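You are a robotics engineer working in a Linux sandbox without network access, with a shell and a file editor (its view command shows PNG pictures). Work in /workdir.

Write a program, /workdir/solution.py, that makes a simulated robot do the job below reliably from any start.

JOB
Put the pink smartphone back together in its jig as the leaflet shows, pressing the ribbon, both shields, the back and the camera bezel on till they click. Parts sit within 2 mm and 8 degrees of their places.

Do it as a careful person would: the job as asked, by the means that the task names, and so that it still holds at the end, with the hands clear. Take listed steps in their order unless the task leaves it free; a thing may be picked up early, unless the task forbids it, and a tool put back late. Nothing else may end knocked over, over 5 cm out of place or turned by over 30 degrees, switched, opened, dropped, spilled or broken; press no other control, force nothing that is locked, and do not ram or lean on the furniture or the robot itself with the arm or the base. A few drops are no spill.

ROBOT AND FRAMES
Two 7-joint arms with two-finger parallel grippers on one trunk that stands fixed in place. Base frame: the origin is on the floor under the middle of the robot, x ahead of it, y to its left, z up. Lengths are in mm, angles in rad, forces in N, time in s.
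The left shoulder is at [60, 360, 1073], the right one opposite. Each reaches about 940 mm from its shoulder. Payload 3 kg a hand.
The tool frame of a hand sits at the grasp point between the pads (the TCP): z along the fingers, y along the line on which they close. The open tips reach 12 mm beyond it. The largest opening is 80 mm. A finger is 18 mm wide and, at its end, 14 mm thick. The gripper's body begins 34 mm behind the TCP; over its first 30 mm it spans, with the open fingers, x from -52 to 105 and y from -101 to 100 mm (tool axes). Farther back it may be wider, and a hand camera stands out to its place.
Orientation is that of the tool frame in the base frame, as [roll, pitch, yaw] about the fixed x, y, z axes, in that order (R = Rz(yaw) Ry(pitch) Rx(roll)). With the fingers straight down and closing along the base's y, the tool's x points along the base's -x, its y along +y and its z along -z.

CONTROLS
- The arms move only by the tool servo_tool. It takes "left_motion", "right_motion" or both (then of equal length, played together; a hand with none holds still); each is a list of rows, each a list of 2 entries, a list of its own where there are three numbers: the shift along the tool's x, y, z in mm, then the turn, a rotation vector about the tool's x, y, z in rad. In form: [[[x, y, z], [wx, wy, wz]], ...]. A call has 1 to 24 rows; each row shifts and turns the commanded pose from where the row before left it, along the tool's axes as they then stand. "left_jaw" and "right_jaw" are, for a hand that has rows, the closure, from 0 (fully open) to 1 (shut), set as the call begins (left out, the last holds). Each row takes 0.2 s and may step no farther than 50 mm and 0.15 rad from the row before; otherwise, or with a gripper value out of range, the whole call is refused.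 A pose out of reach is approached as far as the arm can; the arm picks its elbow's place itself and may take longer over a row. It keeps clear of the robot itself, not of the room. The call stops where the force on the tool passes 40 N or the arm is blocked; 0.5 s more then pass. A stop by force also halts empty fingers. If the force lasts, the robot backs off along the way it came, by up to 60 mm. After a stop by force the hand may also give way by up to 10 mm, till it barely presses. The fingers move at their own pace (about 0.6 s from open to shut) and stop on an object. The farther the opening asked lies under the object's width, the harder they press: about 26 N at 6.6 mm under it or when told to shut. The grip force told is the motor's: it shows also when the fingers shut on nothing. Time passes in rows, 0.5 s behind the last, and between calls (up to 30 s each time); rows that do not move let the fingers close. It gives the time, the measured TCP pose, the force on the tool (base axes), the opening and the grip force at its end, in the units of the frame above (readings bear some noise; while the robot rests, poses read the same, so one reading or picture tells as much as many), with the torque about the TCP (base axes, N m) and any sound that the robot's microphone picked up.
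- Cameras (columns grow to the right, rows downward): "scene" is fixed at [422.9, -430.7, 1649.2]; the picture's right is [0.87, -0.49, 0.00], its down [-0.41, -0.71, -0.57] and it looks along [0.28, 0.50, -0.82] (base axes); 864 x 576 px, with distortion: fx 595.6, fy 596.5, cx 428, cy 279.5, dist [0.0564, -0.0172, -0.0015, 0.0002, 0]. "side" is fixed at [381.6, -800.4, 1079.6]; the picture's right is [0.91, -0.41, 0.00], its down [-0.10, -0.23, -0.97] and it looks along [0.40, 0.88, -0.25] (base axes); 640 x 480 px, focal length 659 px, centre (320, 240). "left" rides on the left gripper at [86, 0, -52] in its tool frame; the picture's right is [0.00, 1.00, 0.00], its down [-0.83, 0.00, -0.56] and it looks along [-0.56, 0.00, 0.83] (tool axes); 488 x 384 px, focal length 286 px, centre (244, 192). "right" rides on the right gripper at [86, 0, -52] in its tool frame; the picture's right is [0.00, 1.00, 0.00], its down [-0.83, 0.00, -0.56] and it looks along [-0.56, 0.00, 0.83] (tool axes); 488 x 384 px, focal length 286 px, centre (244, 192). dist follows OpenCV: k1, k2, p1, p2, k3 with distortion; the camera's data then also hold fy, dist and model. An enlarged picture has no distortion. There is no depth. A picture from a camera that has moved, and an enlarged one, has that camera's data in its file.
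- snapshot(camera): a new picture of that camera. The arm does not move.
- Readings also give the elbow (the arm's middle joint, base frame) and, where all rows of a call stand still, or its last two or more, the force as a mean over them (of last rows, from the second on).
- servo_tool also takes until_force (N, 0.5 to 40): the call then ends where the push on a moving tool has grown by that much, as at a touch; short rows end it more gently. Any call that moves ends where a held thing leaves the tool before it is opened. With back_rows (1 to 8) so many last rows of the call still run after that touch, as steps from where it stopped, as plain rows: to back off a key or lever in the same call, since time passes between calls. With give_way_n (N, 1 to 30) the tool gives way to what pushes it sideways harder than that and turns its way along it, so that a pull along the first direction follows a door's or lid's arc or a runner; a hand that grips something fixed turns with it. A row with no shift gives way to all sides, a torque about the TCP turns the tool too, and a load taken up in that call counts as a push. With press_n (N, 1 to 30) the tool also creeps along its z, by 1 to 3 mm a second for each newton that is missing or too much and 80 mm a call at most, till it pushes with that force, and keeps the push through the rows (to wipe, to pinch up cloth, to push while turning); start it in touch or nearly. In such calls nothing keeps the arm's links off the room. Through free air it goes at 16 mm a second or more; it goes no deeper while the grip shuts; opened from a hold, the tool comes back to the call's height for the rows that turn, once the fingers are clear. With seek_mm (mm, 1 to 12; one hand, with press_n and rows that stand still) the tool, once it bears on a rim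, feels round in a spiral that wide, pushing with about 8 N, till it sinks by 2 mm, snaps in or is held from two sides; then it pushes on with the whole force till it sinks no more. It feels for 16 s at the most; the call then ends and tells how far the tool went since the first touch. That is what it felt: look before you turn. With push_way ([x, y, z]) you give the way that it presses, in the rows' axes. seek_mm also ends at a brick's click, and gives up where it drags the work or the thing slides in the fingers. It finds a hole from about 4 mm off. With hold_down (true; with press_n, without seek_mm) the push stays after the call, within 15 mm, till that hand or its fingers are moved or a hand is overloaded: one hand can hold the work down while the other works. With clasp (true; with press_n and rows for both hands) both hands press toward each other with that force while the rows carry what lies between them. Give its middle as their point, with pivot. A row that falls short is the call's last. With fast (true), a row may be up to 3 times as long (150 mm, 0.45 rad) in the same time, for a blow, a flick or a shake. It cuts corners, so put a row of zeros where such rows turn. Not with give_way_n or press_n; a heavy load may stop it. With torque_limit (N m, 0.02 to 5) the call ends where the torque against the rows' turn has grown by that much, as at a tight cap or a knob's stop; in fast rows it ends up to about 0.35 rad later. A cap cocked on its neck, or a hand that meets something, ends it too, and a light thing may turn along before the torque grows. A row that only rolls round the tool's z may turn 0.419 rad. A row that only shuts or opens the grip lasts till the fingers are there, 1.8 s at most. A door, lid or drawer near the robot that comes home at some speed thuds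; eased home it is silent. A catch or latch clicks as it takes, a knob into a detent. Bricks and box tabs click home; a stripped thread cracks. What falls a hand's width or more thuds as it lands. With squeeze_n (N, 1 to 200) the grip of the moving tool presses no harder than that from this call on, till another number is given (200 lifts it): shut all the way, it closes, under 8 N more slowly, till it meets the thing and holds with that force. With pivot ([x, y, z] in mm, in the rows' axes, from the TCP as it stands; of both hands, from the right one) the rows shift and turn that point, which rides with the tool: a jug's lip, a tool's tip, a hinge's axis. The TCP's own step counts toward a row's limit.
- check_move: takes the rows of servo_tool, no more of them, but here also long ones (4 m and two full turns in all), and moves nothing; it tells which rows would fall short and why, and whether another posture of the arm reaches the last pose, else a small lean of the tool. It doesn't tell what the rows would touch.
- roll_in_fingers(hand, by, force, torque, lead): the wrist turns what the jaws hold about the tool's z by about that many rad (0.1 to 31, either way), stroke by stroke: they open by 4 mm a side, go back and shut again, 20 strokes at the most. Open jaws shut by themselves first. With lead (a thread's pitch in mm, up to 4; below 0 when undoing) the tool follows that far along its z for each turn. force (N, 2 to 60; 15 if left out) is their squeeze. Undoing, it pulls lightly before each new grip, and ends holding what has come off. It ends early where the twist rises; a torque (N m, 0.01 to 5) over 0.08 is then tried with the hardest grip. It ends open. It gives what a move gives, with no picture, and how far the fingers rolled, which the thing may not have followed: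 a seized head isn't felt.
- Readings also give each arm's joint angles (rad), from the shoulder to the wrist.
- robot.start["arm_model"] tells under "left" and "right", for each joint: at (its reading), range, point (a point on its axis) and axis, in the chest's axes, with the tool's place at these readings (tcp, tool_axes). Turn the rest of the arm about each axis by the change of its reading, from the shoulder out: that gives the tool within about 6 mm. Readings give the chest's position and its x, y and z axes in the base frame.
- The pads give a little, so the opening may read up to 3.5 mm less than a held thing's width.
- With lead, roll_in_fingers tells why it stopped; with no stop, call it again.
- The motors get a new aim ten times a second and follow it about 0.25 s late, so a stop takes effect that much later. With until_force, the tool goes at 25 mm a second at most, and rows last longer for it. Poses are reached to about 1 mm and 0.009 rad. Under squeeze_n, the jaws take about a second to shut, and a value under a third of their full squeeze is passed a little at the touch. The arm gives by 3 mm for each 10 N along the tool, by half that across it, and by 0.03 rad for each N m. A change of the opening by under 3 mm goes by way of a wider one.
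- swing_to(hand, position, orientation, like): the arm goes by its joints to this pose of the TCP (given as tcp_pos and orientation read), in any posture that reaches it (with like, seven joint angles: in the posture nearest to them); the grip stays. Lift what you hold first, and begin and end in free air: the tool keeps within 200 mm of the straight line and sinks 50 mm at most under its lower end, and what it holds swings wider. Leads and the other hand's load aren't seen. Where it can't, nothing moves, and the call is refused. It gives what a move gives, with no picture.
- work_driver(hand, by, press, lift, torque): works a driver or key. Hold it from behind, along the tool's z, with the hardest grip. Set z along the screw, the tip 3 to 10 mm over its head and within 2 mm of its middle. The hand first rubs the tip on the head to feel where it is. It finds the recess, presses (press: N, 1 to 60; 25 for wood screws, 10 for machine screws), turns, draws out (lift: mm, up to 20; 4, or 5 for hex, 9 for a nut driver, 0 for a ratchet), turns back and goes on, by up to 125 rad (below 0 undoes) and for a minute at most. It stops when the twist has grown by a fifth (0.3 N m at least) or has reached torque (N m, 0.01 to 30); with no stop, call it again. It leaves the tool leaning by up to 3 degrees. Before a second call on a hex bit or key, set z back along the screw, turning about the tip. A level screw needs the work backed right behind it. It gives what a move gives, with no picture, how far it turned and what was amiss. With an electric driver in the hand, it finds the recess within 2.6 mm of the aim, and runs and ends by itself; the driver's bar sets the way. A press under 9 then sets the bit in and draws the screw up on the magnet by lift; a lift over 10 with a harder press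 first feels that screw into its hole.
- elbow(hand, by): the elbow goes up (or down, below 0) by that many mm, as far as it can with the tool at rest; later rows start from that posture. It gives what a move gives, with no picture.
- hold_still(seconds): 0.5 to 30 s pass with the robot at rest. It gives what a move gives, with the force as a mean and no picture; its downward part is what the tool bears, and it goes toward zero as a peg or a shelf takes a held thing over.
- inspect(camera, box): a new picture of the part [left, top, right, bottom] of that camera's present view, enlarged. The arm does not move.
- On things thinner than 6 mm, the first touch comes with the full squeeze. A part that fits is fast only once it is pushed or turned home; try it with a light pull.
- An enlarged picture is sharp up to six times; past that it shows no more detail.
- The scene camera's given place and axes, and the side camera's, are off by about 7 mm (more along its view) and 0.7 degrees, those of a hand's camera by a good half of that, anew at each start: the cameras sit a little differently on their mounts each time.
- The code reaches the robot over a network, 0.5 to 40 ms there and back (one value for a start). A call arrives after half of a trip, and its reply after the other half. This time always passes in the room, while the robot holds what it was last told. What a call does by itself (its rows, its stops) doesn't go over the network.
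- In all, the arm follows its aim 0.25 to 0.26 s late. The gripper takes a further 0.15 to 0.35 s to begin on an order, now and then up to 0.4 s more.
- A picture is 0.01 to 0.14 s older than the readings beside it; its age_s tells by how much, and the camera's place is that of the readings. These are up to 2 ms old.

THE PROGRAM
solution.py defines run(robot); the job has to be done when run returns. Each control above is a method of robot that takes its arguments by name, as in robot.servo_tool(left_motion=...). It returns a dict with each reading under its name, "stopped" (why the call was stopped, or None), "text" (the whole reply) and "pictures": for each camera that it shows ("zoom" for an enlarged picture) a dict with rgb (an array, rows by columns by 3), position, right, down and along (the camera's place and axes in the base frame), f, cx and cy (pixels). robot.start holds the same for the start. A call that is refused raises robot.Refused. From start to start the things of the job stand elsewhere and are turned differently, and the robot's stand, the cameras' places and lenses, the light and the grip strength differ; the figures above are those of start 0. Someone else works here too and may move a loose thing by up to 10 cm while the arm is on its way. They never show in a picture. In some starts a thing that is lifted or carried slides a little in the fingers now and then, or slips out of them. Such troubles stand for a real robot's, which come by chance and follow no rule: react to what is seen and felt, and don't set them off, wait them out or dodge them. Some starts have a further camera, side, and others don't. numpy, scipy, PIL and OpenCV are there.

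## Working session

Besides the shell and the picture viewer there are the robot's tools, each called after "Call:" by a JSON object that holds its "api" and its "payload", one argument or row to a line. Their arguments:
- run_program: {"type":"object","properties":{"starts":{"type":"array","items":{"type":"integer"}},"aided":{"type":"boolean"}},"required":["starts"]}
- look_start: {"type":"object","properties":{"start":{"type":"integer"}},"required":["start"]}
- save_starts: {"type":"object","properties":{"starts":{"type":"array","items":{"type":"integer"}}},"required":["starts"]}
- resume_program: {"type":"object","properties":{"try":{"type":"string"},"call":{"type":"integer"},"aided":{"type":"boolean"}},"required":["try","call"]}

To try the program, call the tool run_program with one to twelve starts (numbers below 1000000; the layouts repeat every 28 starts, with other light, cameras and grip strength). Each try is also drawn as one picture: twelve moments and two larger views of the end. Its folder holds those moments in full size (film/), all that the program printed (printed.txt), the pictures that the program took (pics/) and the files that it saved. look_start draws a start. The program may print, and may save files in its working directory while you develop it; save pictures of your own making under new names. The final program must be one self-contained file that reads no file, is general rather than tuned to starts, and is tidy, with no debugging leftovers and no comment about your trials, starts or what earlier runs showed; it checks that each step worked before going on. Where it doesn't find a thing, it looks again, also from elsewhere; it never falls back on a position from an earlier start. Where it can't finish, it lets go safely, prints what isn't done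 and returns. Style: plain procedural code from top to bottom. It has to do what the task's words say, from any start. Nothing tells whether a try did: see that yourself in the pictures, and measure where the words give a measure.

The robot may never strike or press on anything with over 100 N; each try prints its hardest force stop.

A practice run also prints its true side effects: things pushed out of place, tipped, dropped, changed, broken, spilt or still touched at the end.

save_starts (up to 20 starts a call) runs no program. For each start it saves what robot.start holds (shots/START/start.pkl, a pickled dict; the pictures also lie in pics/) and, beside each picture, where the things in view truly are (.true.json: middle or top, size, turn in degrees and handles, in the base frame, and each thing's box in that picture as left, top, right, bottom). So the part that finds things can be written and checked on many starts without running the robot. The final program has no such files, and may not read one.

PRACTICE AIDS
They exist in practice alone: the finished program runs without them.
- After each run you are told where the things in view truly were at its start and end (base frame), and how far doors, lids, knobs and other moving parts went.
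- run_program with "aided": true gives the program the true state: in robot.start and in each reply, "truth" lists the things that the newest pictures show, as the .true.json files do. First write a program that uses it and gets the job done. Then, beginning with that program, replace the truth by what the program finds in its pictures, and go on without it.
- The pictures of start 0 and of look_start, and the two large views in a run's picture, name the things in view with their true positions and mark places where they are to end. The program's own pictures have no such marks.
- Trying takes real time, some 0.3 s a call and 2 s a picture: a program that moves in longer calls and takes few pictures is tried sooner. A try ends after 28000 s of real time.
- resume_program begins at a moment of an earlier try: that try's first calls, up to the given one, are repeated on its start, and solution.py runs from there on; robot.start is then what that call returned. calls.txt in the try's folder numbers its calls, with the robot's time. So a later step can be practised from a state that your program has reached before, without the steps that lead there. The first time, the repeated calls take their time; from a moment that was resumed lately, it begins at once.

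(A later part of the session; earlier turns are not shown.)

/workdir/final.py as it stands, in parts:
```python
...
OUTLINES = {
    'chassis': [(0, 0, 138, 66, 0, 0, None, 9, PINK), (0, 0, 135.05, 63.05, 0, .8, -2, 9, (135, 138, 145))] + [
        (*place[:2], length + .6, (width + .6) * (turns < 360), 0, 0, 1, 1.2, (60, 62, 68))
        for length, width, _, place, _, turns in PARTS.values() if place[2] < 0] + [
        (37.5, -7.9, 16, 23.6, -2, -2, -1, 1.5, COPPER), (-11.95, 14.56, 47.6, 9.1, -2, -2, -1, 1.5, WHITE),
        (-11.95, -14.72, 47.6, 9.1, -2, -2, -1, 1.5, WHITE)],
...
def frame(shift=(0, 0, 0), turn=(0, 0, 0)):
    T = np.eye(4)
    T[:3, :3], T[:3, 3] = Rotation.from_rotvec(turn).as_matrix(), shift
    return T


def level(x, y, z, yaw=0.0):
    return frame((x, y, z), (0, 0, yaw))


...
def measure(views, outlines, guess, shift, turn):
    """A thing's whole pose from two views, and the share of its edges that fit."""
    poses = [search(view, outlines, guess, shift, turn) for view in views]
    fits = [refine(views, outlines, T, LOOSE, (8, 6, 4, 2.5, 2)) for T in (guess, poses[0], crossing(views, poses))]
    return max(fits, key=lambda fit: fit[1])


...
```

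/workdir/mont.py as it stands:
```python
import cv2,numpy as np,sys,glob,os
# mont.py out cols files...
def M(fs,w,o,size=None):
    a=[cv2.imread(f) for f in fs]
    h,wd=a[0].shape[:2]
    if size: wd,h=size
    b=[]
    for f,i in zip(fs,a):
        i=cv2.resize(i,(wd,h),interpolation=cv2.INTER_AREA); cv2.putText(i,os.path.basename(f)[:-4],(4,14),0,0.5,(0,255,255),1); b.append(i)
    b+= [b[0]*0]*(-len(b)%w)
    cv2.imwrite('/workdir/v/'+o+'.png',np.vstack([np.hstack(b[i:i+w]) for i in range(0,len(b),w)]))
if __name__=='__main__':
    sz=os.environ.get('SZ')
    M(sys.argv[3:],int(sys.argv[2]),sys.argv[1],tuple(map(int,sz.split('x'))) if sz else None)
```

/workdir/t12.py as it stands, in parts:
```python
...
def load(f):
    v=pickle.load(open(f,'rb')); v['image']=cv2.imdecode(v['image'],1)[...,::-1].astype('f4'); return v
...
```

Call:
{"api": "run_program", "payload": {
  "starts": [61,62,63,67,70,71,72,75,77,79,83,73]
}}

```text
start 61: the program ran to its end; ended at 736 s after 527 calls; force stops 0; side effects: none; picture: runs/049_start61/film.png
truly, at the start (base frame, mm): blue logic board middle [777.0, 418.0, 754.0], turned -91.0 degrees; green socket board middle [776.0, 354.0, 754.0], turned -91.0 degrees; loudspeaker module middle [775.0, 300.0, 755.0], turned -91.0 degrees; large silver camera middle [715.0, 425.0, 756.0], turned -91.0 degrees; gold wide camera middle [714.0, 367.0, 756.0], turned -91.0 degrees; small black camera middle [713.0, 309.0, 755.0], turned -91.0 degrees; red earpiece middle [659.0, 426.0, 755.0], turned -91.0 degrees; coin motor middle [658.0, 368.0, 755.0], turned -91.0 degrees; silver flat battery middle [817.0, -98.0, 755.0], turned -98.0 degrees; orange ribbon strip middle [793.0, -171.0, 753.0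], turned -98.0 degrees; steel upper shield middle [724.0, -85.0, 755.0], turned -98.0 degrees; black lower shield middle [673.0, -142.0, 755.0], turned -98.0 degrees; pink back shell middle [747.0, -250.0, 756.0], turned -98.0 degrees; camera bezel middle [657.0, 310.0, 754.0], turned -91.0 degrees; white sorting board middle [714.0, 367.0, 746.0], turned -91.0 degrees; teal sorting board middle [749.0, -167.0, 748.0], turned -98.0 degrees
truly, at the end (base frame, mm): blue logic board middle [854.0, 74.0, 758.0], turned -90.0 degrees; green socket board middle [761.0, 83.0, 758.0], turned -90.0 degrees; loudspeaker module middle [761.0, 61.0, 759.0], turned -90.0 degrees; large silver camera middle [873.0, 103.0, 760.0], turned -90.0 degrees; gold wide camera middle [858.0, 103.0, 760.0], turned -90.0 degrees; small black camera middle [876.0, 62.0, 759.0], turned -90.0 degrees; red earpiece middle [877.0, 81.0, 759.0], turned -90.0 degrees; coin motor middle [760.0, 104.0, 759.0], turned -89.0 degrees; silver flat battery middle [804.0, 81.0, 759.0], turned -90.0 degrees; orange ribbon strip middle [804.0, 82.0, 761.0], turned -90.0 degrees; steel upper shield middle [860.0, 74.0, 761.0], turned -90.0 degrees; black lower shield middle [761.0, 81.0, 761.0], turned -90.0 degrees; pink back shell middle [817.0, 82.0, 761.0], turned -89.0 degrees; camera bezel middle [866.0, 103.0, 764.0], turned -88.0 degrees; white sorting board middle [714.0, 367.0, 746.0], turned -91.0 degrees; teal sorting board middle [749.0, -167.0, 748.0], turned -98.0 degrees
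The phone is together.
calls 527 pics 145 silver:nudge

start 62: the program ran to its end; ended at 759 s after 529 calls; force stops 0; side effects: none; picture: runs/049_start62/film.png
truly, at the start (base frame, mm): blue logic board middle [837.0, 245.0, 754.0], turned -82.0 degrees; green socket board middle [845.0, 182.0, 754.0], turned -82.0 degrees; loudspeaker module middle [853.0, 128.0, 755.0], turned -82.0 degrees; large silver camera middle [775.0, 243.0, 756.0], turned -82.0 degrees; gold wide camera middle [782.0, 185.0, 756.0], turned -82.0 degrees; small black camera middle [790.0, 128.0, 755.0], turned -82.0 degrees; red earpiece middle [719.0, 235.0, 755.0], turned -82.0 degrees; coin motor middle [727.0, 178.0, 755.0], turned -82.0 degrees; silver flat battery middle [817.0, -253.0, 755.0], turned -90.0 degrees; orange ribbon strip middle [803.0, -329.0, 753.0], turned -90.0 degrees; steel upper shield middle [723.0, -253.0, 755.0], turned -90.0 degrees; black lower shield middle [681.0, -317.0, 755.0], turned -90.0 degrees; pink back shell middle [769.0, -413.0, 756.0], turned -90.0 degrees; camera bezel middle [735.0, 120.0, 754.0], turned -82.0 degrees; teal sorting board middle [759.0, -331.0, 748.0], turned -90.0 degrees; white sorting board middle [782.0, 185.0, 746.0], turned -82.0 degrees
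truly, at the end (base frame, mm): blue logic board middle [855.0, -27.0, 758.0], turned -89.0 degrees; green socket board middle [762.0, -19.0, 758.0], turned -89.0 degrees; loudspeaker module middle [763.0, -41.0, 759.0], turned -89.0 degrees; large silver camera middle [874.0, 2.0, 760.0], turned -89.0 degrees; gold wide camera middle [859.0, 2.0, 760.0], turned -89.0 degrees; red earpiece middle [878.0, -19.0, 759.0], turned -89.0 degrees; coin motor middle [762.0, 2.0, 759.0], turned -90.0 degrees; silver flat battery middle [805.0, -20.0, 759.0], turned -89.0 degrees; orange ribbon strip middle [805.0, -20.0, 761.0], turned -88.0 degrees; steel upper shield middle [861.0, -27.0, 761.0], turned -89.0 degrees; black lower shield middle [762.0, -21.0, 761.0], turned -88.0 degrees; pink back shell middle [818.0, -20.0, 761.0], turned -89.0 degrees; camera bezel middle [867.0, 2.0, 764.0], turned -89.0 degrees; teal sorting board middle [759.0, -332.0, 748.0], turned -90.0 degrees; white sorting board middle [782.0, 185.0, 746.0], turned -82.0 degrees
The phone is together.
calls 529 pics 145 batter:stopped in row 8 (right h batter:find unwind

start 63: the program ran to its end; ended at 748 s after 520 calls; force stops 0; side effects: none; picture: runs/049_start63/film.png
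truly, at the start (base frame, mm): blue logic board middle [761.0, 476.0, 754.0], turned -76.0 degrees; green socket board middle [777.0, 414.0, 754.0], turned -76.0 degrees; loudspeaker module middle [791.0, 361.0, 755.0], turned -76.0 degrees; large silver camera middle [700.0, 466.0, 756.0], turned -76.0 degrees; gold wide camera middle [714.0, 410.0, 756.0], turned -76.0 degrees; red earpiece middle [646.0, 452.0, 755.0], turned -76.0 degrees; coin motor middle [660.0, 396.0, 755.0], turned -76.0 degrees; silver flat battery middle [828.0, -169.0, 755.0], turned -120.0 degrees; orange ribbon strip middle [778.0, -228.0, 753.0], turned -120.0 degrees; steel upper shield middle [746.0, -123.0, 755.0], turned -120.0 degrees; black lower shield middle [678.0, -157.0, 755.0], turned -120.0 degrees; pink back shell middle [706.0, -284.0, 756.0], turned -120.0 degrees; camera bezel middle [674.0, 340.0, 754.0], turned -76.0 degrees; white sorting board middle [714.0, 410.0, 746.0], turned -76.0 degrees; teal sorting board middle [739.0, -208.0, 748.0], turned -120.0 degrees; pink phone chassis middle [765.0, 80.0, 757.0], turned -90.0 degrees
truly, at the end (base frame, mm): blue logic board middle [801.0, 73.0, 758.0], turned -90.0 degrees; green socket board middle [708.0, 82.0, 758.0], turned -90.0 degrees; loudspeaker module middle [708.0, 60.0, 759.0], turned -90.0 degrees; large silver camera middle [820.0, 101.0, 760.0], turned -90.0 degrees; gold wide camera middle [805.0, 101.0, 760.0], turned -90.0 degrees; red earpiece middle [824.0, 80.0, 759.0], turned -90.0 degrees; coin motor middle [707.0, 102.0, 759.0], turned -90.0 degrees; silver flat battery middle [751.0, 80.0, 759.0], turned -90.0 degrees; orange ribbon strip middle [751.0, 80.0, 761.0], turned -90.0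 degrees; steel upper shield middle [807.0, 72.0, 761.0], turned -89.0 degrees; black lower shield middle [708.0, 80.0, 761.0], turned -90.0 degrees; pink back shell middle [763.0, 80.0, 761.0], turned -90.0 degrees; camera bezel middle [813.0, 101.0, 764.0], turned -90.0 degrees; white sorting board middle [714.0, 410.0, 746.0], turned -76.0 degrees; teal sorting board middle [739.0, -208.0, 748.0], turned -120.0 degrees
The phone is together.
calls 520 pics 145 batter:nudge

start 67: the program ran to its end; ended at 791 s after 550 calls; force stops 0; side effects: none; picture: runs/049_start67/film.png
truly, at the start (base frame, mm): blue logic board middle [789.0, 426.0, 754.0], turned -62.0 degrees; green socket board middle [819.0, 370.0, 754.0], turned -62.0 degrees; loudspeaker module middle [844.0, 322.0, 755.0], turned -62.0 degrees; large silver camera middle [731.0, 402.0, 756.0], turned -62.0 degrees; gold wide camera middle [758.0, 351.0, 756.0], turned -62.0 degrees; small black camera middle [786.0, 300.0, 755.0], turned -62.0 degrees; red earpiece middle [682.0, 376.0, 755.0], turned -62.0 degrees; coin motor middle [709.0, 325.0, 755.0], turned -62.0 degrees; silver flat battery middle [754.0, -155.0, 755.0], turned -89.0 degrees; orange ribbon strip middle [741.0, -231.0, 753.0], turned -89.0 degrees; steel upper shield middle [660.0, -156.0, 755.0], turned -89.0 degrees; black lower shield middle [619.0, -221.0, 755.0], turned -89.0 degrees; pink back shell middle [708.0, -316.0, 756.0], turned -89.0 degrees; camera bezel middle [736.0, 274.0, 754.0], turned -62.0 degrees; teal sorting board middle [697.0, -234.0, 748.0], turned -89.0 degrees; pink phone chassis middle [765.0, 30.0, 757.0], turned -90.0 degrees
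truly, at the end (base frame, mm): blue logic board middle [802.0, 22.0, 758.0], turned -90.0 degrees; green socket board middle [709.0, 32.0, 758.0], turned -90.0 degrees; loudspeaker module middle [710.0, 10.0, 759.0], turned -90.0 degrees; large silver camera middle [822.0, 51.0, 760.0], turned -90.0 degrees; silver flat battery middle [753.0, 30.0, 759.0], turned -90.0 degrees; orange ribbon strip middle [753.0, 30.0, 761.0], turned -90.0 degrees; steel upper shield middle [809.0, 22.0, 761.0], turned -90.0 degrees; black lower shield middle [709.0, 30.0, 761.0], turned -90.0 degrees; pink back shell middle [765.0, 30.0, 761.0], turned -90.0 degrees; camera bezel middle [815.0, 52.0, 764.0], turned -91.0 degrees; teal sorting board middle [697.0, -234.0, 748.0], turned -89.0 degrees; white sorting board middle [758.0, 351.0, 746.0], turned -62.0 degrees
The phone is together.
calls 550 pics 139

start 70: the program ran to its end; ended at 867 s after 639 calls; force stops 0; side effects: none; picture: runs/049_start70/film.png
truly, at the start (base frame, mm): blue logic board middle [885.0, 458.0, 754.0], turned -88.0 degrees; green socket board middle [887.0, 394.0, 754.0], turned -88.0 degrees; loudspeaker module middle [889.0, 340.0, 755.0], turned -88.0 degrees; large silver camera middle [823.0, 462.0, 756.0], turned -88.0 degrees; gold wide camera middle [825.0, 404.0, 756.0], turned -88.0 degrees; small black camera middle [826.0, 346.0, 755.0], turned -88.0 degrees; red earpiece middle [767.0, 460.0, 755.0], turned -88.0 degrees; coin motor middle [769.0, 402.0, 755.0], turned -88.0 degrees; silver flat battery middle [745.0, -8.0, 755.0], turned -80.0 degrees; orange ribbon strip middle [744.0, -85.0, 753.0], turned -80.0 degrees; steel upper shield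 middle [652.0, -24.0, 755.0], turned -80.0 degrees; black lower shield middle [621.0, -94.0, 755.0], turned -80.0 degrees; pink back shell middle [724.0, -174.0, 756.0], turned -80.0 degrees; camera bezel middle [770.0, 344.0, 754.0], turned -88.0 degrees; white sorting board middle [825.0, 404.0, 746.0], turned -88.0 degrees
truly, at the end (base frame, mm): blue logic board middle [802.0, 121.0, 758.0], turned -91.0 degrees; green socket board middle [709.0, 133.0, 758.0], turned -91.0 degrees; loudspeaker module middle [709.0, 111.0, 759.0], turned -91.0 degrees; large silver camera middle [822.0, 150.0, 760.0], turned -91.0 degrees; gold wide camera middle [807.0, 150.0, 760.0], turned -91.0 degrees; red earpiece middle [825.0, 128.0, 759.0], turned -91.0 degrees; coin motor middle [709.0, 153.0, 759.0], turned -95.0 degrees; silver flat battery middle [753.0, 130.0, 759.0], turned -91.0 degrees; orange ribbon strip middle [752.0, 130.0, 761.0], turned -91.0 degrees; steel upper shield middle [808.0, 122.0, 761.0], turned -91.0 degrees; black lower shield middle [709.0, 131.0, 761.0], turned -90.0 degrees; pink back shell middle [765.0, 130.0, 761.0], turned -91.0 degrees; camera bezel middle [815.0, 150.0, 764.0], turned -92.0 degrees; teal sorting board middle [701.0, -95.0, 748.0], turned -80.0 degrees; pink phone chassis middle [765.0, 130.0, 757.0], turned -91.0 degrees; aluminium phone jig middle [765.0, 130.0, 749.0], turned -91.0 degrees
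The phone is together.
calls 639 pics 146 loudsp:stopped in row 3 (left ha

start 71: the program ran to its end; ended at 570 s after 423 calls; force stops 0; side effects: none; picture: runs/049_start71/film.png
truly, at the start (base frame, mm): blue logic board middle [868.0, 321.0, 754.0], turned -101.0 degrees; green socket board middle [856.0, 258.0, 754.0], turned -101.0 degrees; loudspeaker module middle [845.0, 205.0, 755.0], turned -101.0 degrees; large silver camera middle [808.0, 338.0, 756.0], turned -101.0 degrees; gold wide camera middle [797.0, 281.0, 756.0], turned -101.0 degrees; silver flat battery middle [861.0, -292.0, 755.0], turned -96.0 degrees; orange ribbon strip middle [839.0, -366.0, 753.0], turned -96.0 degrees; steel upper shield middle [768.0, -281.0, 755.0], turned -96.0 degrees; black lower shield middle [719.0, -340.0, 755.0], turned -96.0 degrees; pink back shell middle [795.0, -445.0, 756.0], turned -96.0 degrees; camera bezel middle [731.0, 235.0, 754.0], turned -101.0 degrees; teal sorting board middle [795.0, -363.0, 748.0], turned -96.0 degrees; pink phone chassis middle [765.0, -20.0, 757.0], turned -90.0 degrees; aluminium phone jig middle [765.0, -20.0, 749.0], turned -90.0 degrees
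truly, at the end (base frame, mm): blue logic board middle [804.0, -28.0, 758.0], turned -90.0 degrees; green socket board middle [711.0, -19.0, 758.0], turned -90.0 degrees; loudspeaker module middle [712.0, -41.0, 759.0], turned -90.0 degrees; large silver camera middle [823.0, 1.0, 760.0], turned -90.0 degrees; gold wide camera middle [808.0, 0.0, 760.0], turned -90.0 degrees; small black camera middle [827.0, -40.0, 759.0], turned -90.0 degrees; red earpiece middle [827.0, -21.0, 759.0], turned -90.0 degrees; coin motor middle [716.0, 14.0, 761.0], turned -46.0 degrees; silver flat battery middle [861.0, -292.0, 755.0], turned -96.0 degrees; orange ribbon strip middle [839.0, -366.0, 753.0], turned -96.0 degrees; steel upper shield middle [768.0, -281.0, 755.0], turned -96.0 degrees; black lower shield middle [719.0, -340.0, 755.0], turned -96.0 degrees; pink back shell middle [795.0, -445.0, 756.0], turned -96.0 degrees; camera bezel middle [731.0, 235.0, 754.0], turned -101.0 degrees; teal sorting board middle [795.0, -363.0, 748.0], turned -96.0 degrees; white sorting board middle [797.0, 281.0, 746.0], turned -101.0 degrees
Not done: the coin motor is not to be found; the coin motor is not fitted; the battery is not fitted; the ribbon is not fitted; the lower shield is not fitted; the upper shield is not fitted; the back is not fitted; the bezel is not fitted
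calls 423 pics 126 coin m:stopped in row 3 (left ha coin m:find unwind

start 72: the program ran to its end; ended at 796 s after 592 calls; force stops 0; side effects: none; picture: runs/049_start72/film.png
truly, at the start (base frame, mm): blue logic board middle [804.0, 318.0, 754.0], turned -91.0 degrees; green socket board middle [803.0, 254.0, 754.0], turned -91.0 degrees; loudspeaker module middle [802.0, 200.0, 755.0], turned -91.0 degrees; large silver camera middle [742.0, 325.0, 756.0], turned -91.0 degrees; gold wide camera middle [741.0, 267.0, 756.0], turned -91.0 degrees; small black camera middle [740.0, 209.0, 755.0], turned -91.0 degrees; red earpiece middle [686.0, 326.0, 755.0], turned -91.0 degrees; coin motor middle [685.0, 268.0, 755.0], turned -91.0 degrees; silver flat battery middle [854.0, -214.0, 755.0], turned -113.0 degrees; orange ribbon strip middle [811.0, -279.0, 753.0], turned -113.0 degrees; steel upper shield middle [767.0, -177.0, 755.0], turned -113.0 degrees; black lower shield middle [704.0, -220.0, 755.0], turned -113.0 degrees; pink back shell middle [747.0, -343.0, 756.0], turned -113.0 degrees; camera bezel middle [684.0, 210.0, 754.0], turned -91.0 degrees; teal sorting board middle [770.0, -263.0, 748.0], turned -113.0 degrees; white sorting board middle [741.0, 267.0, 746.0], turned -91.0 degrees
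truly, at the end (base frame, mm): blue logic board middle [802.0, 26.0, 758.0], turned -90.0 degrees; green socket board middle [709.0, 36.0, 758.0], turned -90.0 degrees; loudspeaker module middle [709.0, 14.0, 759.0], turned -90.0 degrees; large silver camera middle [822.0, 55.0, 760.0], turned -90.0 degrees; red earpiece middle [825.0, 33.0, 759.0], turned -90.0 degrees; silver flat battery middle [753.0, 34.0, 759.0], turned -90.0 degrees; orange ribbon strip middle [752.0, 34.0, 761.0], turned -90.0 degrees; steel upper shield middle [808.0, 26.0, 761.0], turned -91.0 degrees; black lower shield middle [709.0, 34.0, 761.0], turned -90.0 degrees; pink back shell middle [765.0, 34.0, 761.0], turned -90.0 degrees; camera bezel middle [815.0, 55.0, 764.0], turned -90.0 degrees; white sorting board middle [741.0, 267.0, 746.0], turned -91.0 degrees; teal sorting board middle [770.0, -263.0, 748.0], turned -113.0 degrees
The phone is together.
calls 592 pics 143

start 75: the program ran to its end; ended at 836 s after 615 calls; force stops 0; side effects: none; picture: runs/049_start75/film.png
truly, at the start (base frame, mm): blue logic board middle [835.0, 371.0, 754.0], turned -113.0 degrees; green socket board middle [810.0, 312.0, 754.0], turned -113.0 degrees; loudspeaker module middle [789.0, 262.0, 755.0], turned -113.0 degrees; large silver camera middle [781.0, 401.0, 756.0], turned -113.0 degrees; gold wide camera middle [758.0, 347.0, 756.0], turned -113.0 degrees; small black camera middle [735.0, 294.0, 755.0], turned -113.0 degrees; red earpiece middle [729.0, 423.0, 755.0], turned -113.0 degrees; coin motor middle [706.0, 369.0, 755.0], turned -113.0 degrees; silver flat battery middle [808.0, -73.0, 755.0], turned -93.0 degrees; orange ribbon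 strip middle [790.0, -148.0, 753.0], turned -93.0 degrees; steel upper shield middle [715.0, -68.0, 755.0], turned -93.0 degrees; black lower shield middle [669.0, -129.0, 755.0], turned -93.0 degrees; pink back shell middle [751.0, -230.0, 756.0], turned -93.0 degrees; camera bezel middle [683.0, 316.0, 754.0], turned -113.0 degrees; white sorting board middle [758.0, 347.0, 746.0], turned -113.0 degrees; pink phone chassis middle [765.0, 80.0, 757.0], turned -90.0 degrees
truly, at the end (base frame, mm): blue logic board middle [802.0, 74.0, 758.0], turned -90.0 degrees; green socket board middle [709.0, 83.0, 758.0], turned -90.0 degrees; loudspeaker module middle [709.0, 61.0, 759.0], turned -90.0 degrees; large silver camera middle [821.0, 102.0, 760.0], turned -90.0 degrees; gold wide camera middle [806.0, 102.0, 760.0], turned -90.0 degrees; small black camera middle [824.0, 62.0, 759.0], turned -90.0 degrees; red earpiece middle [825.0, 81.0, 759.0], turned -90.0 degrees; coin motor middle [709.0, 104.0, 759.0], turned -101.0 degrees; silver flat battery middle [752.0, 81.0, 759.0], turned -90.0 degrees; orange ribbon strip middle [752.0, 81.0, 761.0], turned -90.0 degrees; steel upper shield middle [808.0, 74.0, 761.0], turned -89.0 degrees; black lower shield middle [709.0, 81.0, 761.0], turned -90.0 degrees; pink back shell middle [764.0, 81.0, 761.0], turned -90.0 degrees; camera bezel middle [814.0, 103.0, 764.0], turned -90.0 degrees; white sorting board middle [759.0, 347.0, 746.0], turned -113.0 degrees; teal sorting board middle [746.0, -148.0, 748.0], turned -93.0 degrees
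The phone is together.
calls 615 pics 148 coin m:find coin m:nudge batter:nudge

start 77: the program ran to its end; ended at 799 s after 575 calls; force stops 0; side effects: none; picture: runs/049_start77/film.png
truly, at the start (base frame, mm): blue logic board middle [796.0, 315.0, 754.0], turned -101.0 degrees; green socket board middle [784.0, 252.0, 754.0], turned -101.0 degrees; loudspeaker module middle [774.0, 199.0, 755.0], turned -101.0 degrees; large silver camera middle [736.0, 332.0, 756.0], turned -101.0 degrees; gold wide camera middle [726.0, 275.0, 756.0], turned -101.0 degrees; small black camera middle [715.0, 218.0, 755.0], turned -101.0 degrees; red earpiece middle [681.0, 342.0, 755.0], turned -101.0 degrees; coin motor middle [671.0, 285.0, 755.0], turned -101.0 degrees; silver flat battery middle [741.0, -202.0, 755.0], turned -86.0 degrees; orange ribbon strip middle [732.0, -279.0, 753.0], turned -86.0 degrees; steel upper shield middle [647.0, -209.0, 755.0], turned -86.0 degrees; black lower shield middle [610.0, -276.0, 755.0], turned -86.0 degrees; pink back shell middle [705.0, -365.0, 756.0], turned -86.0 degrees; camera bezel middle [660.0, 228.0, 754.0], turned -101.0 degrees; white sorting board middle [726.0, 275.0, 746.0], turned -101.0 degrees; teal sorting board middle [689.0, -284.0, 748.0], turned -86.0 degrees
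truly, at the end (base frame, mm): blue logic board middle [802.0, 22.0, 758.0], turned -90.0 degrees; green socket board middle [709.0, 32.0, 758.0], turned -90.0 degrees; loudspeaker module middle [709.0, 10.0, 759.0], turned -90.0 degrees; large silver camera middle [821.0, 51.0, 760.0], turned -90.0 degrees; gold wide camera middle [806.0, 51.0, 760.0], turned -90.0 degrees; small black camera middle [824.0, 10.0, 759.0], turned -90.0 degrees; red earpiece middle [825.0, 29.0, 759.0], turned -90.0 degrees; coin motor middle [708.0, 53.0, 759.0], turned -78.0 degrees; silver flat battery middle [752.0, 30.0, 759.0], turned -90.0 degrees; orange ribbon strip middle [752.0, 30.0, 761.0], turned -90.0 degrees; steel upper shield middle [808.0, 22.0, 761.0], turned -90.0 degrees; black lower shield middle [709.0, 30.0, 761.0], turned -86.0 degrees; pink back shell middle [765.0, 30.0, 761.0], turned -90.0 degrees; camera bezel middle [815.0, 51.0, 764.0], turned -91.0 degrees; teal sorting board middle [689.0, -284.0, 748.0], turned -86.0 degrees; white sorting board middle [726.0, 275.0, 746.0], turned -101.0 degrees
The phone is together.
calls 575 pics 154 batter:nudge

start 79: the program ran to its end; ended at 924 s after 709 calls; force stops 0; side effects: none; picture: runs/049_start79/film.png
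truly, at the start (base frame, mm): blue logic board middle [807.0, 366.0, 754.0], turned -110.0 degrees; green socket board middle [785.0, 306.0, 754.0], turned -110.0 degrees; loudspeaker module middle [766.0, 256.0, 755.0], turned -110.0 degrees; large silver camera middle [751.0, 393.0, 756.0], turned -110.0 degrees; gold wide camera middle [731.0, 339.0, 756.0], turned -110.0 degrees; red earpiece middle [698.0, 413.0, 755.0], turned -110.0 degrees; silver flat battery middle [735.0, -130.0, 755.0], turned -70.0 degrees; orange ribbon strip middle [748.0, -206.0, 753.0], turned -70.0 degrees; steel upper shield middle [647.0, -162.0, 755.0], turned -70.0 degrees; black lower shield middle [629.0, -237.0, 755.0], turned -70.0 degrees; pink back shell middle [745.0, -296.0, 756.0], turned -70.0 degrees; camera bezel middle [658.0, 304.0, 754.0], turned -110.0 degrees; teal sorting board middle [707.0, -223.0, 748.0], turned -70.0 degrees; white sorting board middle [731.0, 339.0, 746.0], turned -110.0 degrees
truly, at the end (base frame, mm): blue logic board middle [803.0, 72.0, 758.0], turned -91.0 degrees; green socket board middle [710.0, 83.0, 758.0], turned -91.0 degrees; loudspeaker module middle [710.0, 61.0, 759.0], turned -91.0 degrees; large silver camera middle [823.0, 100.0, 760.0], turned -91.0 degrees; gold wide camera middle [808.0, 101.0, 760.0], turned -91.0 degrees; red earpiece middle [826.0, 78.0, 759.0], turned -91.0 degrees; silver flat battery middle [754.0, 81.0, 759.0], turned -91.0 degrees; orange ribbon strip middle [753.0, 81.0, 761.0], turned -91.0 degrees; steel upper shield middle [809.0, 72.0, 761.0], turned -91.0 degrees; black lower shield middle [710.0, 81.0, 761.0], turned -91.0 degrees; pink back shell middle [766.0, 80.0, 761.0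], turned -91.0 degrees; camera bezel middle [816.0, 101.0, 764.0], turned -89.0 degrees; white sorting board middle [731.0, 339.0, 746.0], turned -110.0 degrees; teal sorting board middle [707.0, -223.0, 748.0], turned -70.0 degrees
The phone is together.
calls 709 pics 146

start 83: the program ran to its end; ended at 827 s after 593 calls; force stops 0; side effects: none; picture: runs/049_start83/film.png
truly, at the start (base frame, mm): blue logic board middle [770.0, 483.0, 754.0], turned -51.0 degrees; green socket board middle [811.0, 433.0, 754.0], turned -51.0 degrees; loudspeaker module middle [845.0, 391.0, 755.0], turned -51.0 degrees; large silver camera middle [718.0, 448.0, 756.0], turned -51.0 degrees; gold wide camera middle [755.0, 403.0, 756.0], turned -51.0 degrees; red earpiece middle [675.0, 413.0, 755.0], turned -51.0 degrees; coin motor middle [712.0, 368.0, 755.0], turned -51.0 degrees; silver flat battery middle [774.0, -57.0, 755.0], turned -86.0 degrees; orange ribbon strip middle [765.0, -134.0, 753.0], turned -86.0 degrees; steel upper shield middle [680.0, -64.0, 755.0], turned -86.0 degrees; black lower shield middle [642.0, -130.0, 755.0], turned -86.0 degrees; pink back shell middle [736.0, -220.0, 756.0], turned -86.0 degrees; camera bezel middle [748.0, 323.0, 754.0], turned -51.0 degrees; white sorting board middle [755.0, 403.0, 746.0], turned -51.0 degrees
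truly, at the end (base frame, mm): blue logic board middle [802.0, 73.0, 758.0], turned -90.0 degrees; green socket board middle [709.0, 83.0, 758.0], turned -90.0 degrees; loudspeaker module middle [709.0, 61.0, 759.0], turned -90.0 degrees; large silver camera middle [821.0, 101.0, 760.0], turned -90.0 degrees; gold wide camera middle [806.0, 101.0, 760.0], turned -90.0 degrees; red earpiece middle [825.0, 80.0, 759.0], turned -90.0 degrees; coin motor middle [709.0, 104.0, 759.0], turned -90.0 degrees; silver flat battery middle [752.0, 81.0, 759.0], turned -90.0 degrees; orange ribbon strip middle [752.0, 81.0, 761.0], turned -90.0 degrees; steel upper shield middle [808.0, 73.0, 761.0], turned -91.0 degrees; black lower shield middle [709.0, 82.0, 761.0], turned -91.0 degrees; pink back shell middle [764.0, 81.0, 761.0], turned -91.0 degrees; camera bezel middle [815.0, 102.0, 764.0], turned -91.0 degrees; white sorting board middle [755.0, 403.0, 746.0], turned -51.0 degrees; teal sorting board middle [721.0, -139.0, 748.0], turned -86.0 degrees
The phone is together.
calls 593 pics 142

start 73: the program ran to its end; ended at 737 s after 525 calls; force stops 0; side effects: none; picture: runs/049_start73/film.png
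truly, at the start (base frame, mm): blue logic board middle [795.0, 317.0, 754.0], turned -94.0 degrees; green socket board middle [791.0, 254.0, 754.0], turned -94.0 degrees; loudspeaker module middle [787.0, 200.0, 755.0], turned -94.0 degrees; large silver camera middle [734.0, 328.0, 756.0], turned -94.0 degrees; gold wide camera middle [730.0, 270.0, 756.0], turned -94.0 degrees; small black camera middle [726.0, 212.0, 755.0], turned -94.0 degrees; red earpiece middle [678.0, 332.0, 755.0], turned -94.0 degrees; coin motor middle [674.0, 274.0, 755.0], turned -94.0 degrees; silver flat battery middle [820.0, -132.0, 755.0], turned -69.0 degrees; orange ribbon strip middle [834.0, -208.0, 753.0], turned -69.0 degrees; steel upper shield middle [732.0, -165.0, 755.0], turned -69.0 degrees; black lower shield middle [715.0, -240.0, 755.0], turned -69.0 degrees; pink back shell middle [832.0, -298.0, 756.0], turned -69.0 degrees; camera bezel middle [670.0, 216.0, 754.0], turned -94.0 degrees; white sorting board middle [730.0, 270.0, 746.0], turned -94.0 degrees
truly, at the end (base frame, mm): blue logic board middle [848.0, 22.0, 758.0], turned -90.0 degrees; green socket board middle [756.0, 32.0, 758.0], turned -90.0 degrees; loudspeaker module middle [756.0, 10.0, 759.0], turned -90.0 degrees; large silver camera middle [868.0, 51.0, 760.0], turned -90.0 degrees; gold wide camera middle [853.0, 51.0, 760.0], turned -90.0 degrees; red earpiece middle [871.0, 29.0, 759.0], turned -90.0 degrees; coin motor middle [756.0, 53.0, 759.0], turned -101.0 degrees; silver flat battery middle [799.0, 30.0, 759.0], turned -90.0 degrees; orange ribbon strip middle [799.0, 30.0, 761.0], turned -90.0 degrees; steel upper shield middle [855.0, 22.0, 761.0], turned -91.0 degrees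; black lower shield middle [755.0, 30.0, 761.0], turned -91.0 degrees; pink back shell middle [811.0, 30.0, 761.0], turned -90.0 degrees; camera bezel middle [861.0, 51.0, 764.0], turned -91.0 degrees; white sorting board middle [730.0, 270.0, 746.0], turned -94.0 degrees; teal sorting board middle [793.0, -225.0, 748.0], turned -69.0 degrees
The phone is together.
calls 525 pics 141 unwind
```

```bash
cd /workdir && sed -n '/== coin/,$p' runs/049_start71/log.txt | cut -c1-210 | head -44; echo; sed -n '/== coin/,/== batt/p' runs/049_start75/log.txt | cut -c1-170 | grep -v sight_phone; ls runs/049_start71/*coinmo*.jpg | head -12
```

```text
 438 c327  == coin motor
 444 c329 ... recognise n083 (<742.1 291.8 752.3 y4.3> 0.86) None
 446 c332 ... measure n084 (<741.9 291.4 753.0 y-12.4> 0.73)
 446 c332 .. examine (<741.9 291.4 752.9 y-12.5> 10 1.00)
 451 c337 .. settle 4 [-0.07 0.62 0.05 | 0.3 -0.1 -0.0] 
 457 c340 . grasp [0.19 -0.34 0.03 | -0.0 0.1 0.0] w 8.70 12.50 0.96
 460 c342 .. sight_phone n086 [0.11 -0.06 0.00 | -0.0 -0.0 -0.0] 1.00
 461 c343 .. !  stopped in row 3 (left hand): the held thing left the tool; the commanded pose is now the  <585.9 24.2 795.9 y0.4 t14.2> w 5.90 F (0.10 0.30 -0.90) 
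 461 c343 . deliver False
 465 c346 ... recognise n087 (<590.8 12.6 754.4 y8.6> 0.78) None
 469 c349 ... measure n088 (<591.0 12.8 758.9 y-89.3 t7.1> 0.62)
 469 c349 .. examine None
 475 c354 .. survey 582.81 23.75
 475 c354 .. sightings coin motor <592.1 12.5 752.9 y0.0> <589.9 -10.2 752.9 y0.0> <674.9 -46.8 752.9 y0.0>
 478 c356 ... recognise n093 (<589.4 13.4 747.5 y-8.6> 0.74) None
 480 c359 ... measure n094 (<589.5 13.3 747.8 y0.4 t1.3> 0.49)
 480 c359 .. examine None
 482 c361 ... recognise n095 (<591.2 13.0 758.9 y0.0> 0.76) None
 484 c364 ... measure n096 (<590.9 12.7 759.1 y-0.0 t8.8> 0.47)
 484 c364 .. examine None
 487 c366 ... recognise n097 (<670.1 -47.7 746.9 y-8.6> 0.39) None
 487 c366 .. examine None
 493 c371 .. survey 790 350
 493 c371 .. sightings coin motor
 495 c376 .. survey 700 230
 495 c376 .. sightings coin motor
 498 c381 .. survey 622.81 -56.25
 498 c381 .. sightings coin motor <591.3 14.2 752.9 y0.0> <684.6 -263.1 752.9 y0.0> <685.9 -249.5 752.9 y0.0> <686.5 -243.9 752.9 y0.0> <675.2 -46.2 752.9 y0.0>
 502 c383 ... recognise n110 (<589.5 13.2 747.7 y8.6> 0.78) None
 504 c386 ... measure n111 (<589.6 13.2 747.8 y0.6> 0.50)
 504 c386 .. examine None
 507 c388 ... recognise n112 (<687.7 -274.6 740.8 y-0.0> 0.38) None
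 507 c388 .. examine None
 509 c390 ... recognise n113 (<697.6 -227.0 753.0 y-0.0> 0.28) None
 509 c390 .. examine None
 511 c392 ... recognise n114 (<697.5 -226.8 753.0 y8.6> 0.26) None
 511 c392 .. examine None
 514 c394 ... recognise n115 (<670.1 -47.5 746.5 y0.0> 0.39) None
 514 c394 .. examine None
 519 c399 .. survey 670 100
 519 c399 .. sightings coin motor <590.3 11.7 752.9 y0.0> <674.6 -47.9 752.9 y0.0> <667.3 -48.5 752.9 y0.0>
 522 c401 ... recognise n120 (<589.7 13.7 747.2 y8.6> 0.79) None
 525 c404 ... measure n121 (<589.6 13.7 746.4 y0.6 t1.4> 0.48)
 525 c404 .. examine None

 396 c302  == coin motor
 402 c304 ... recognise n081 (<706.0 369.6 752.3 y-4.3> 0.81) None
 404 c307 ... measure n082 (<706.1 369.7 752.7 y-23.3 t0.6> 0.93)
 404 c307 .. examine (<706.3 369.6 753.0 y-23.3> 10 1.00)
 407 c309 .. settle 1 [-0.52 -0.29 -0.51 | 0.2 -0.1 0.2] 
 416 c313 . grasp False w 20.20 0.00 1.00
 418 c315 ... recognise n083 (<708.9 368.1 752.4 y-4.3> 0.88) None
 420 c318 ... measure n084 (<709.1 368.2 753.5 y-23.3> 0.93)
 420 c318 .. examine (<708.8 368.4 753.0 y-23.3> 10 0.99)
 428 c325 .. settle 6 [0.13 0.42 -0.44 | 0.2 0.1 0.0] 
 433 c328 . grasp [-0.29 0.05 -0.47 | -0.0 0.2 0.0] w 9.20 8.00 0.97
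 438 c332 .. sight_held n087  at [0.83 2.34 8.02 | -0.0 0.0 0.4] 1.00
 449 c343 .. settle 11 [0.29 -0.25 -0.38 | -0.1 0.0 -0.0] 
 449 c344 .. sight_held n088  at [0.22 -0.23 2.62 | -0.1 0.0 -0.1] 1.00
 454 c346 . deliver True
 458 c350 ... measure n090 (<583.4 101.5 758.1 y-3.6 t14.0> 0.97)
 458 c350 .. inspect_place [-0.33 -1.82 1.13 | -14.0 -0.8 -0.0]
 466 c353 ... settle 1 [-0.52 -0.10 -0.27 | 0.0 0.2 0.1] 
 467 c354 ... !  stopped in row 4 (left hand): the force on the tool changed by as much as was asked; the c <589.2 101.7 776.4 y0.0 t14.5> w 0.00 F (0.20 0.00 -0.60) 
 471 c356 .. nudge None
 474 c360 ... measure n092 (<583.4 103.8 756.9 y-0.0 t1.1> 0.95)
 474 c360 .. inspect_place [-0.20 0.38 -0.07 | -1.0 0.5 0.0]
 474 c360 . seat True
 474 c360  fit None
 481 c364  survey 750 -230
 481 c364  sightings battery <808.5 -74.0 752.9 y-5.2> <711.1 -227.5 752.9 y88.7> <790.4 -240.2 752.9 y172.2> <761.1 -226.7 752.9 y-93.9> <720.2 -71.0 752.9 y161.7>
 481 c364  sightings ribbon <789.6 -148.4 752.9 y175.6> <837.5 -76.8 752.9 y87.8> <722.0 -199.4 752.9 y0.0> <687.3 -227.0 752.9 y87.8> <718.8 -256.5 752.9 y175.6>
 481 c364  sightings lower shield <668.7 -129.1 752.9 y-5.3> <773.8 -150.6 752.9 y-95.3> <693.7 -224.4 752.9 y-5.3> <806.0 -152.2 752.9 y-95.3> <710.4 -251.3 752.9 y84.7>
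 481 c364  sightings upper shield <714.4 -67.8 752.9 y-6.2> <704.5 -215.3 752.9 y-6.2> <799.1 -245.3 752.9 y86.9> <703.1 -239.9 752.9 y-6.2> <670.6 -124.1 752.9 y62.1>
 481 c364  sightings back <749.7 -230.4 752.9 y-3.4>
 481 c364  == battery
runs/049_start71/n083_coinmo_examine.jpg
runs/049_start71/n084_coinmo_examine.jpg
runs/049_start71/n085_coinmo_grasp.jpg
runs/049_start71/n086_coinmo_deliver.jpg
runs/049_start71/n087_coinmo_examine.jpg
runs/049_start71/n088_coinmo_examine.jpg
runs/049_start71/n089_coinmo_survey.jpg
runs/049_start71/n090_coinmo_survey.jpg
runs/049_start71/n091_coinmo_survey.jpg
runs/049_start71/n092_coinmo_survey.jpg
runs/049_start71/n093_coinmo_examine.jpg
runs/049_start71/n094_coinmo_examine.jpg
```

```bash
cd /workdir && D=runs/049_start71; SZ=488x384 python3 mont.py a 3 $D/n085*.jpg $D/n087*.jpg $D/n088*.jpg $D/n095*.jpg $D/n096*.jpg runs/049_start75/n083*.jpg; sed -n 309,316p runs/049_start75/calls.txt
```

```text
309 407.1 s servo_tool
310 410.4 s servo_tool
311 412.7 s servo_tool
312 414.8 s servo_tool
313 416.5 s servo_tool
314 418.4 s servo_tool
315 418.4 s inspect
316 418.6 s check_move
```

View /workdir/v/a.png

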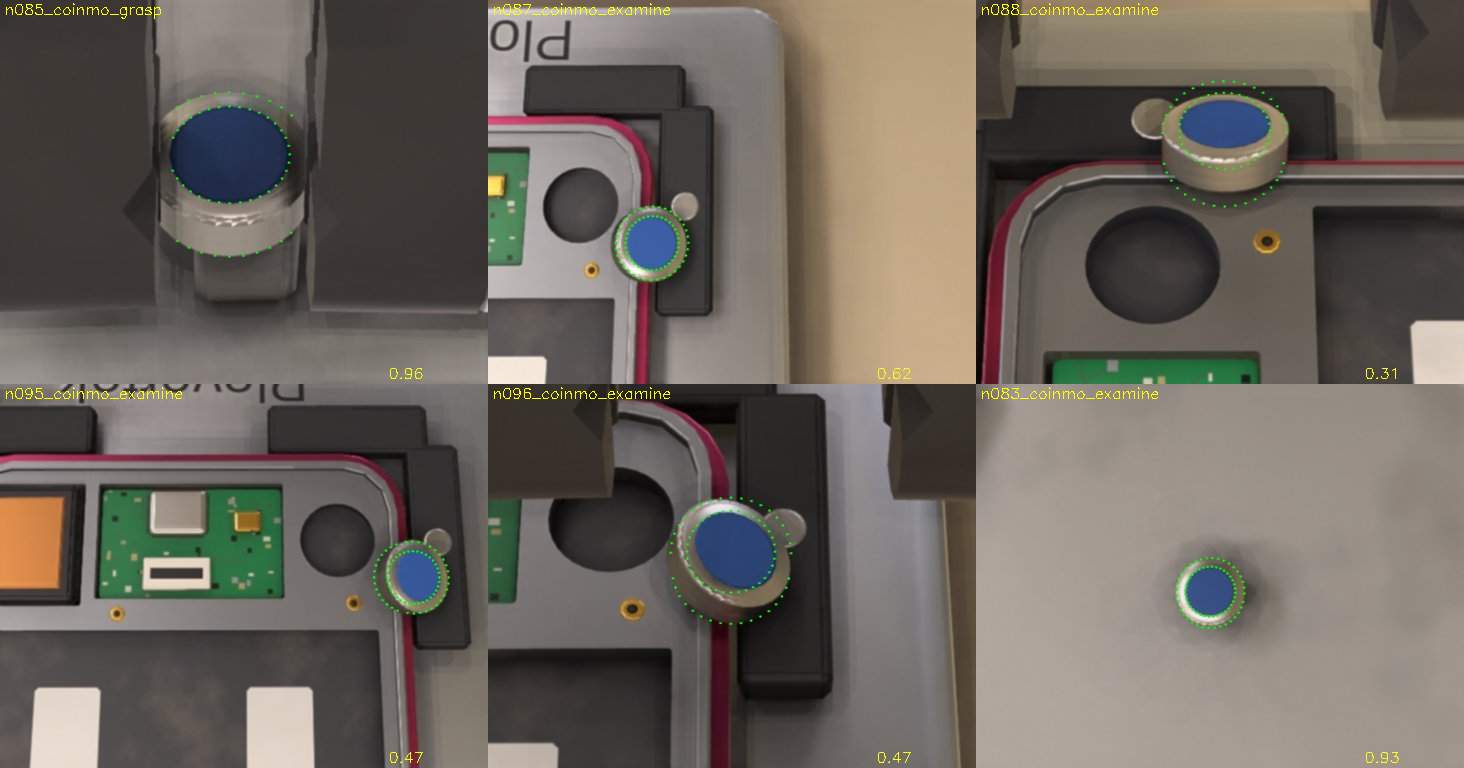

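```bash
cd /workdir && cat > t17.py <<'EOF'
from t12 import *
import time
D='runs/049_start71/'; name='coin motor'; outlines=OUTLINES[name]
def tilt(T): return np.degrees(np.arccos(T[2,2]))
for a,c,g in ((87,88,(590.8,12.6,754.4)),(93,94,(589.4,13.4,747.5)),(95,96,(591.2,13,758.9)),(110,111,(589.5,13.2,747.7)),(120,121,(589.7,13.7,747.2))):
    above,close=[load(glob.glob(D+'n%03d*.pkl'%k)[0]) for k in (a,c)]
    G=level(*g); t=time.time()
    for tip in ((0,0,0),(.3,0,0),(-.3,0,0),(0,.3,0),(0,-.3,0)):
        T,s=measure([close,above],outlines,G@frame(turn=tip),12,.03); print(a,tip,T[:3,3],round(tilt(T)),round(s,2))
    print(time.time()-t)
EOF
python3 t17.py; SZ=366x288 python3 mont.py a 3 runs/049_start71/n{094,111,121}*.jpg
```

```text
87 (0, 0, 0) [591.07  12.78 758.89] 7 0.64
87 (0.3, 0, 0) [590.95  13.4  759.76] 8 0.53
87 (-0.3, 0, 0) [591.48  12.13 759.98] 19 0.7
87 (0, 0.3, 0) [590.63  13.08 759.59] 13 0.6
87 (0, -0.3, 0) [591.22  13.11 759.62] 3 0.53
1.3061614036560059
93 (0, 0, 0) [590.81  13.17 759.24] 11 0.53
93 (0.3, 0, 0) [591.37  13.12 760.51] 13 0.51
93 (-0.3, 0, 0) [591.29  12.02 759.49] 23 0.97
93 (0, 0.3, 0) [590.64  12.99 759.38] 15 0.54
93 (0, -0.3, 0) [591.85  12.85 760.82] 12 0.58
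1.2842178344726562
95 (0, 0, 0) [590.89  12.69 759.09] 9 0.47
95 (0.3, 0, 0) [590.85  12.72 759.01] 9 0.45
95 (-0.3, 0, 0) [591.11  12.35 758.96] 17 0.62
95 (0, 0.3, 0) [590.57  12.93 759.38] 21 0.53
95 (0, -0.3, 0) [591.65  12.75 759.8 ] 12 0.53
1.1279118061065674
110 (0, 0, 0) [590.91  12.6  758.38] 8 0.53
110 (0.3, 0, 0) [591.32  12.77 760.55] 8 0.55
110 (-0.3, 0, 0) [591.24  11.95 759.2 ] 23 0.93
110 (0, 0.3, 0) [590.58  12.7  758.73] 14 0.53
110 (0, -0.3, 0) [591.99  12.75 761.15] 18 0.47
0.8756148815155029
120 (0, 0, 0) [591.24  12.94 760.07] 8 0.55
120 (0.3, 0, 0) [591.21  13.03 760.09] 11 0.5
120 (-0.3, 0, 0) [591.3   12.01 759.22] 23 0.92
120 (0, 0.3, 0) [590.77  12.86 759.04] 12 0.57
120 (0, -0.3, 0) [591.96  12.75 760.8 ] 15 0.53
0.9669804573059082
```

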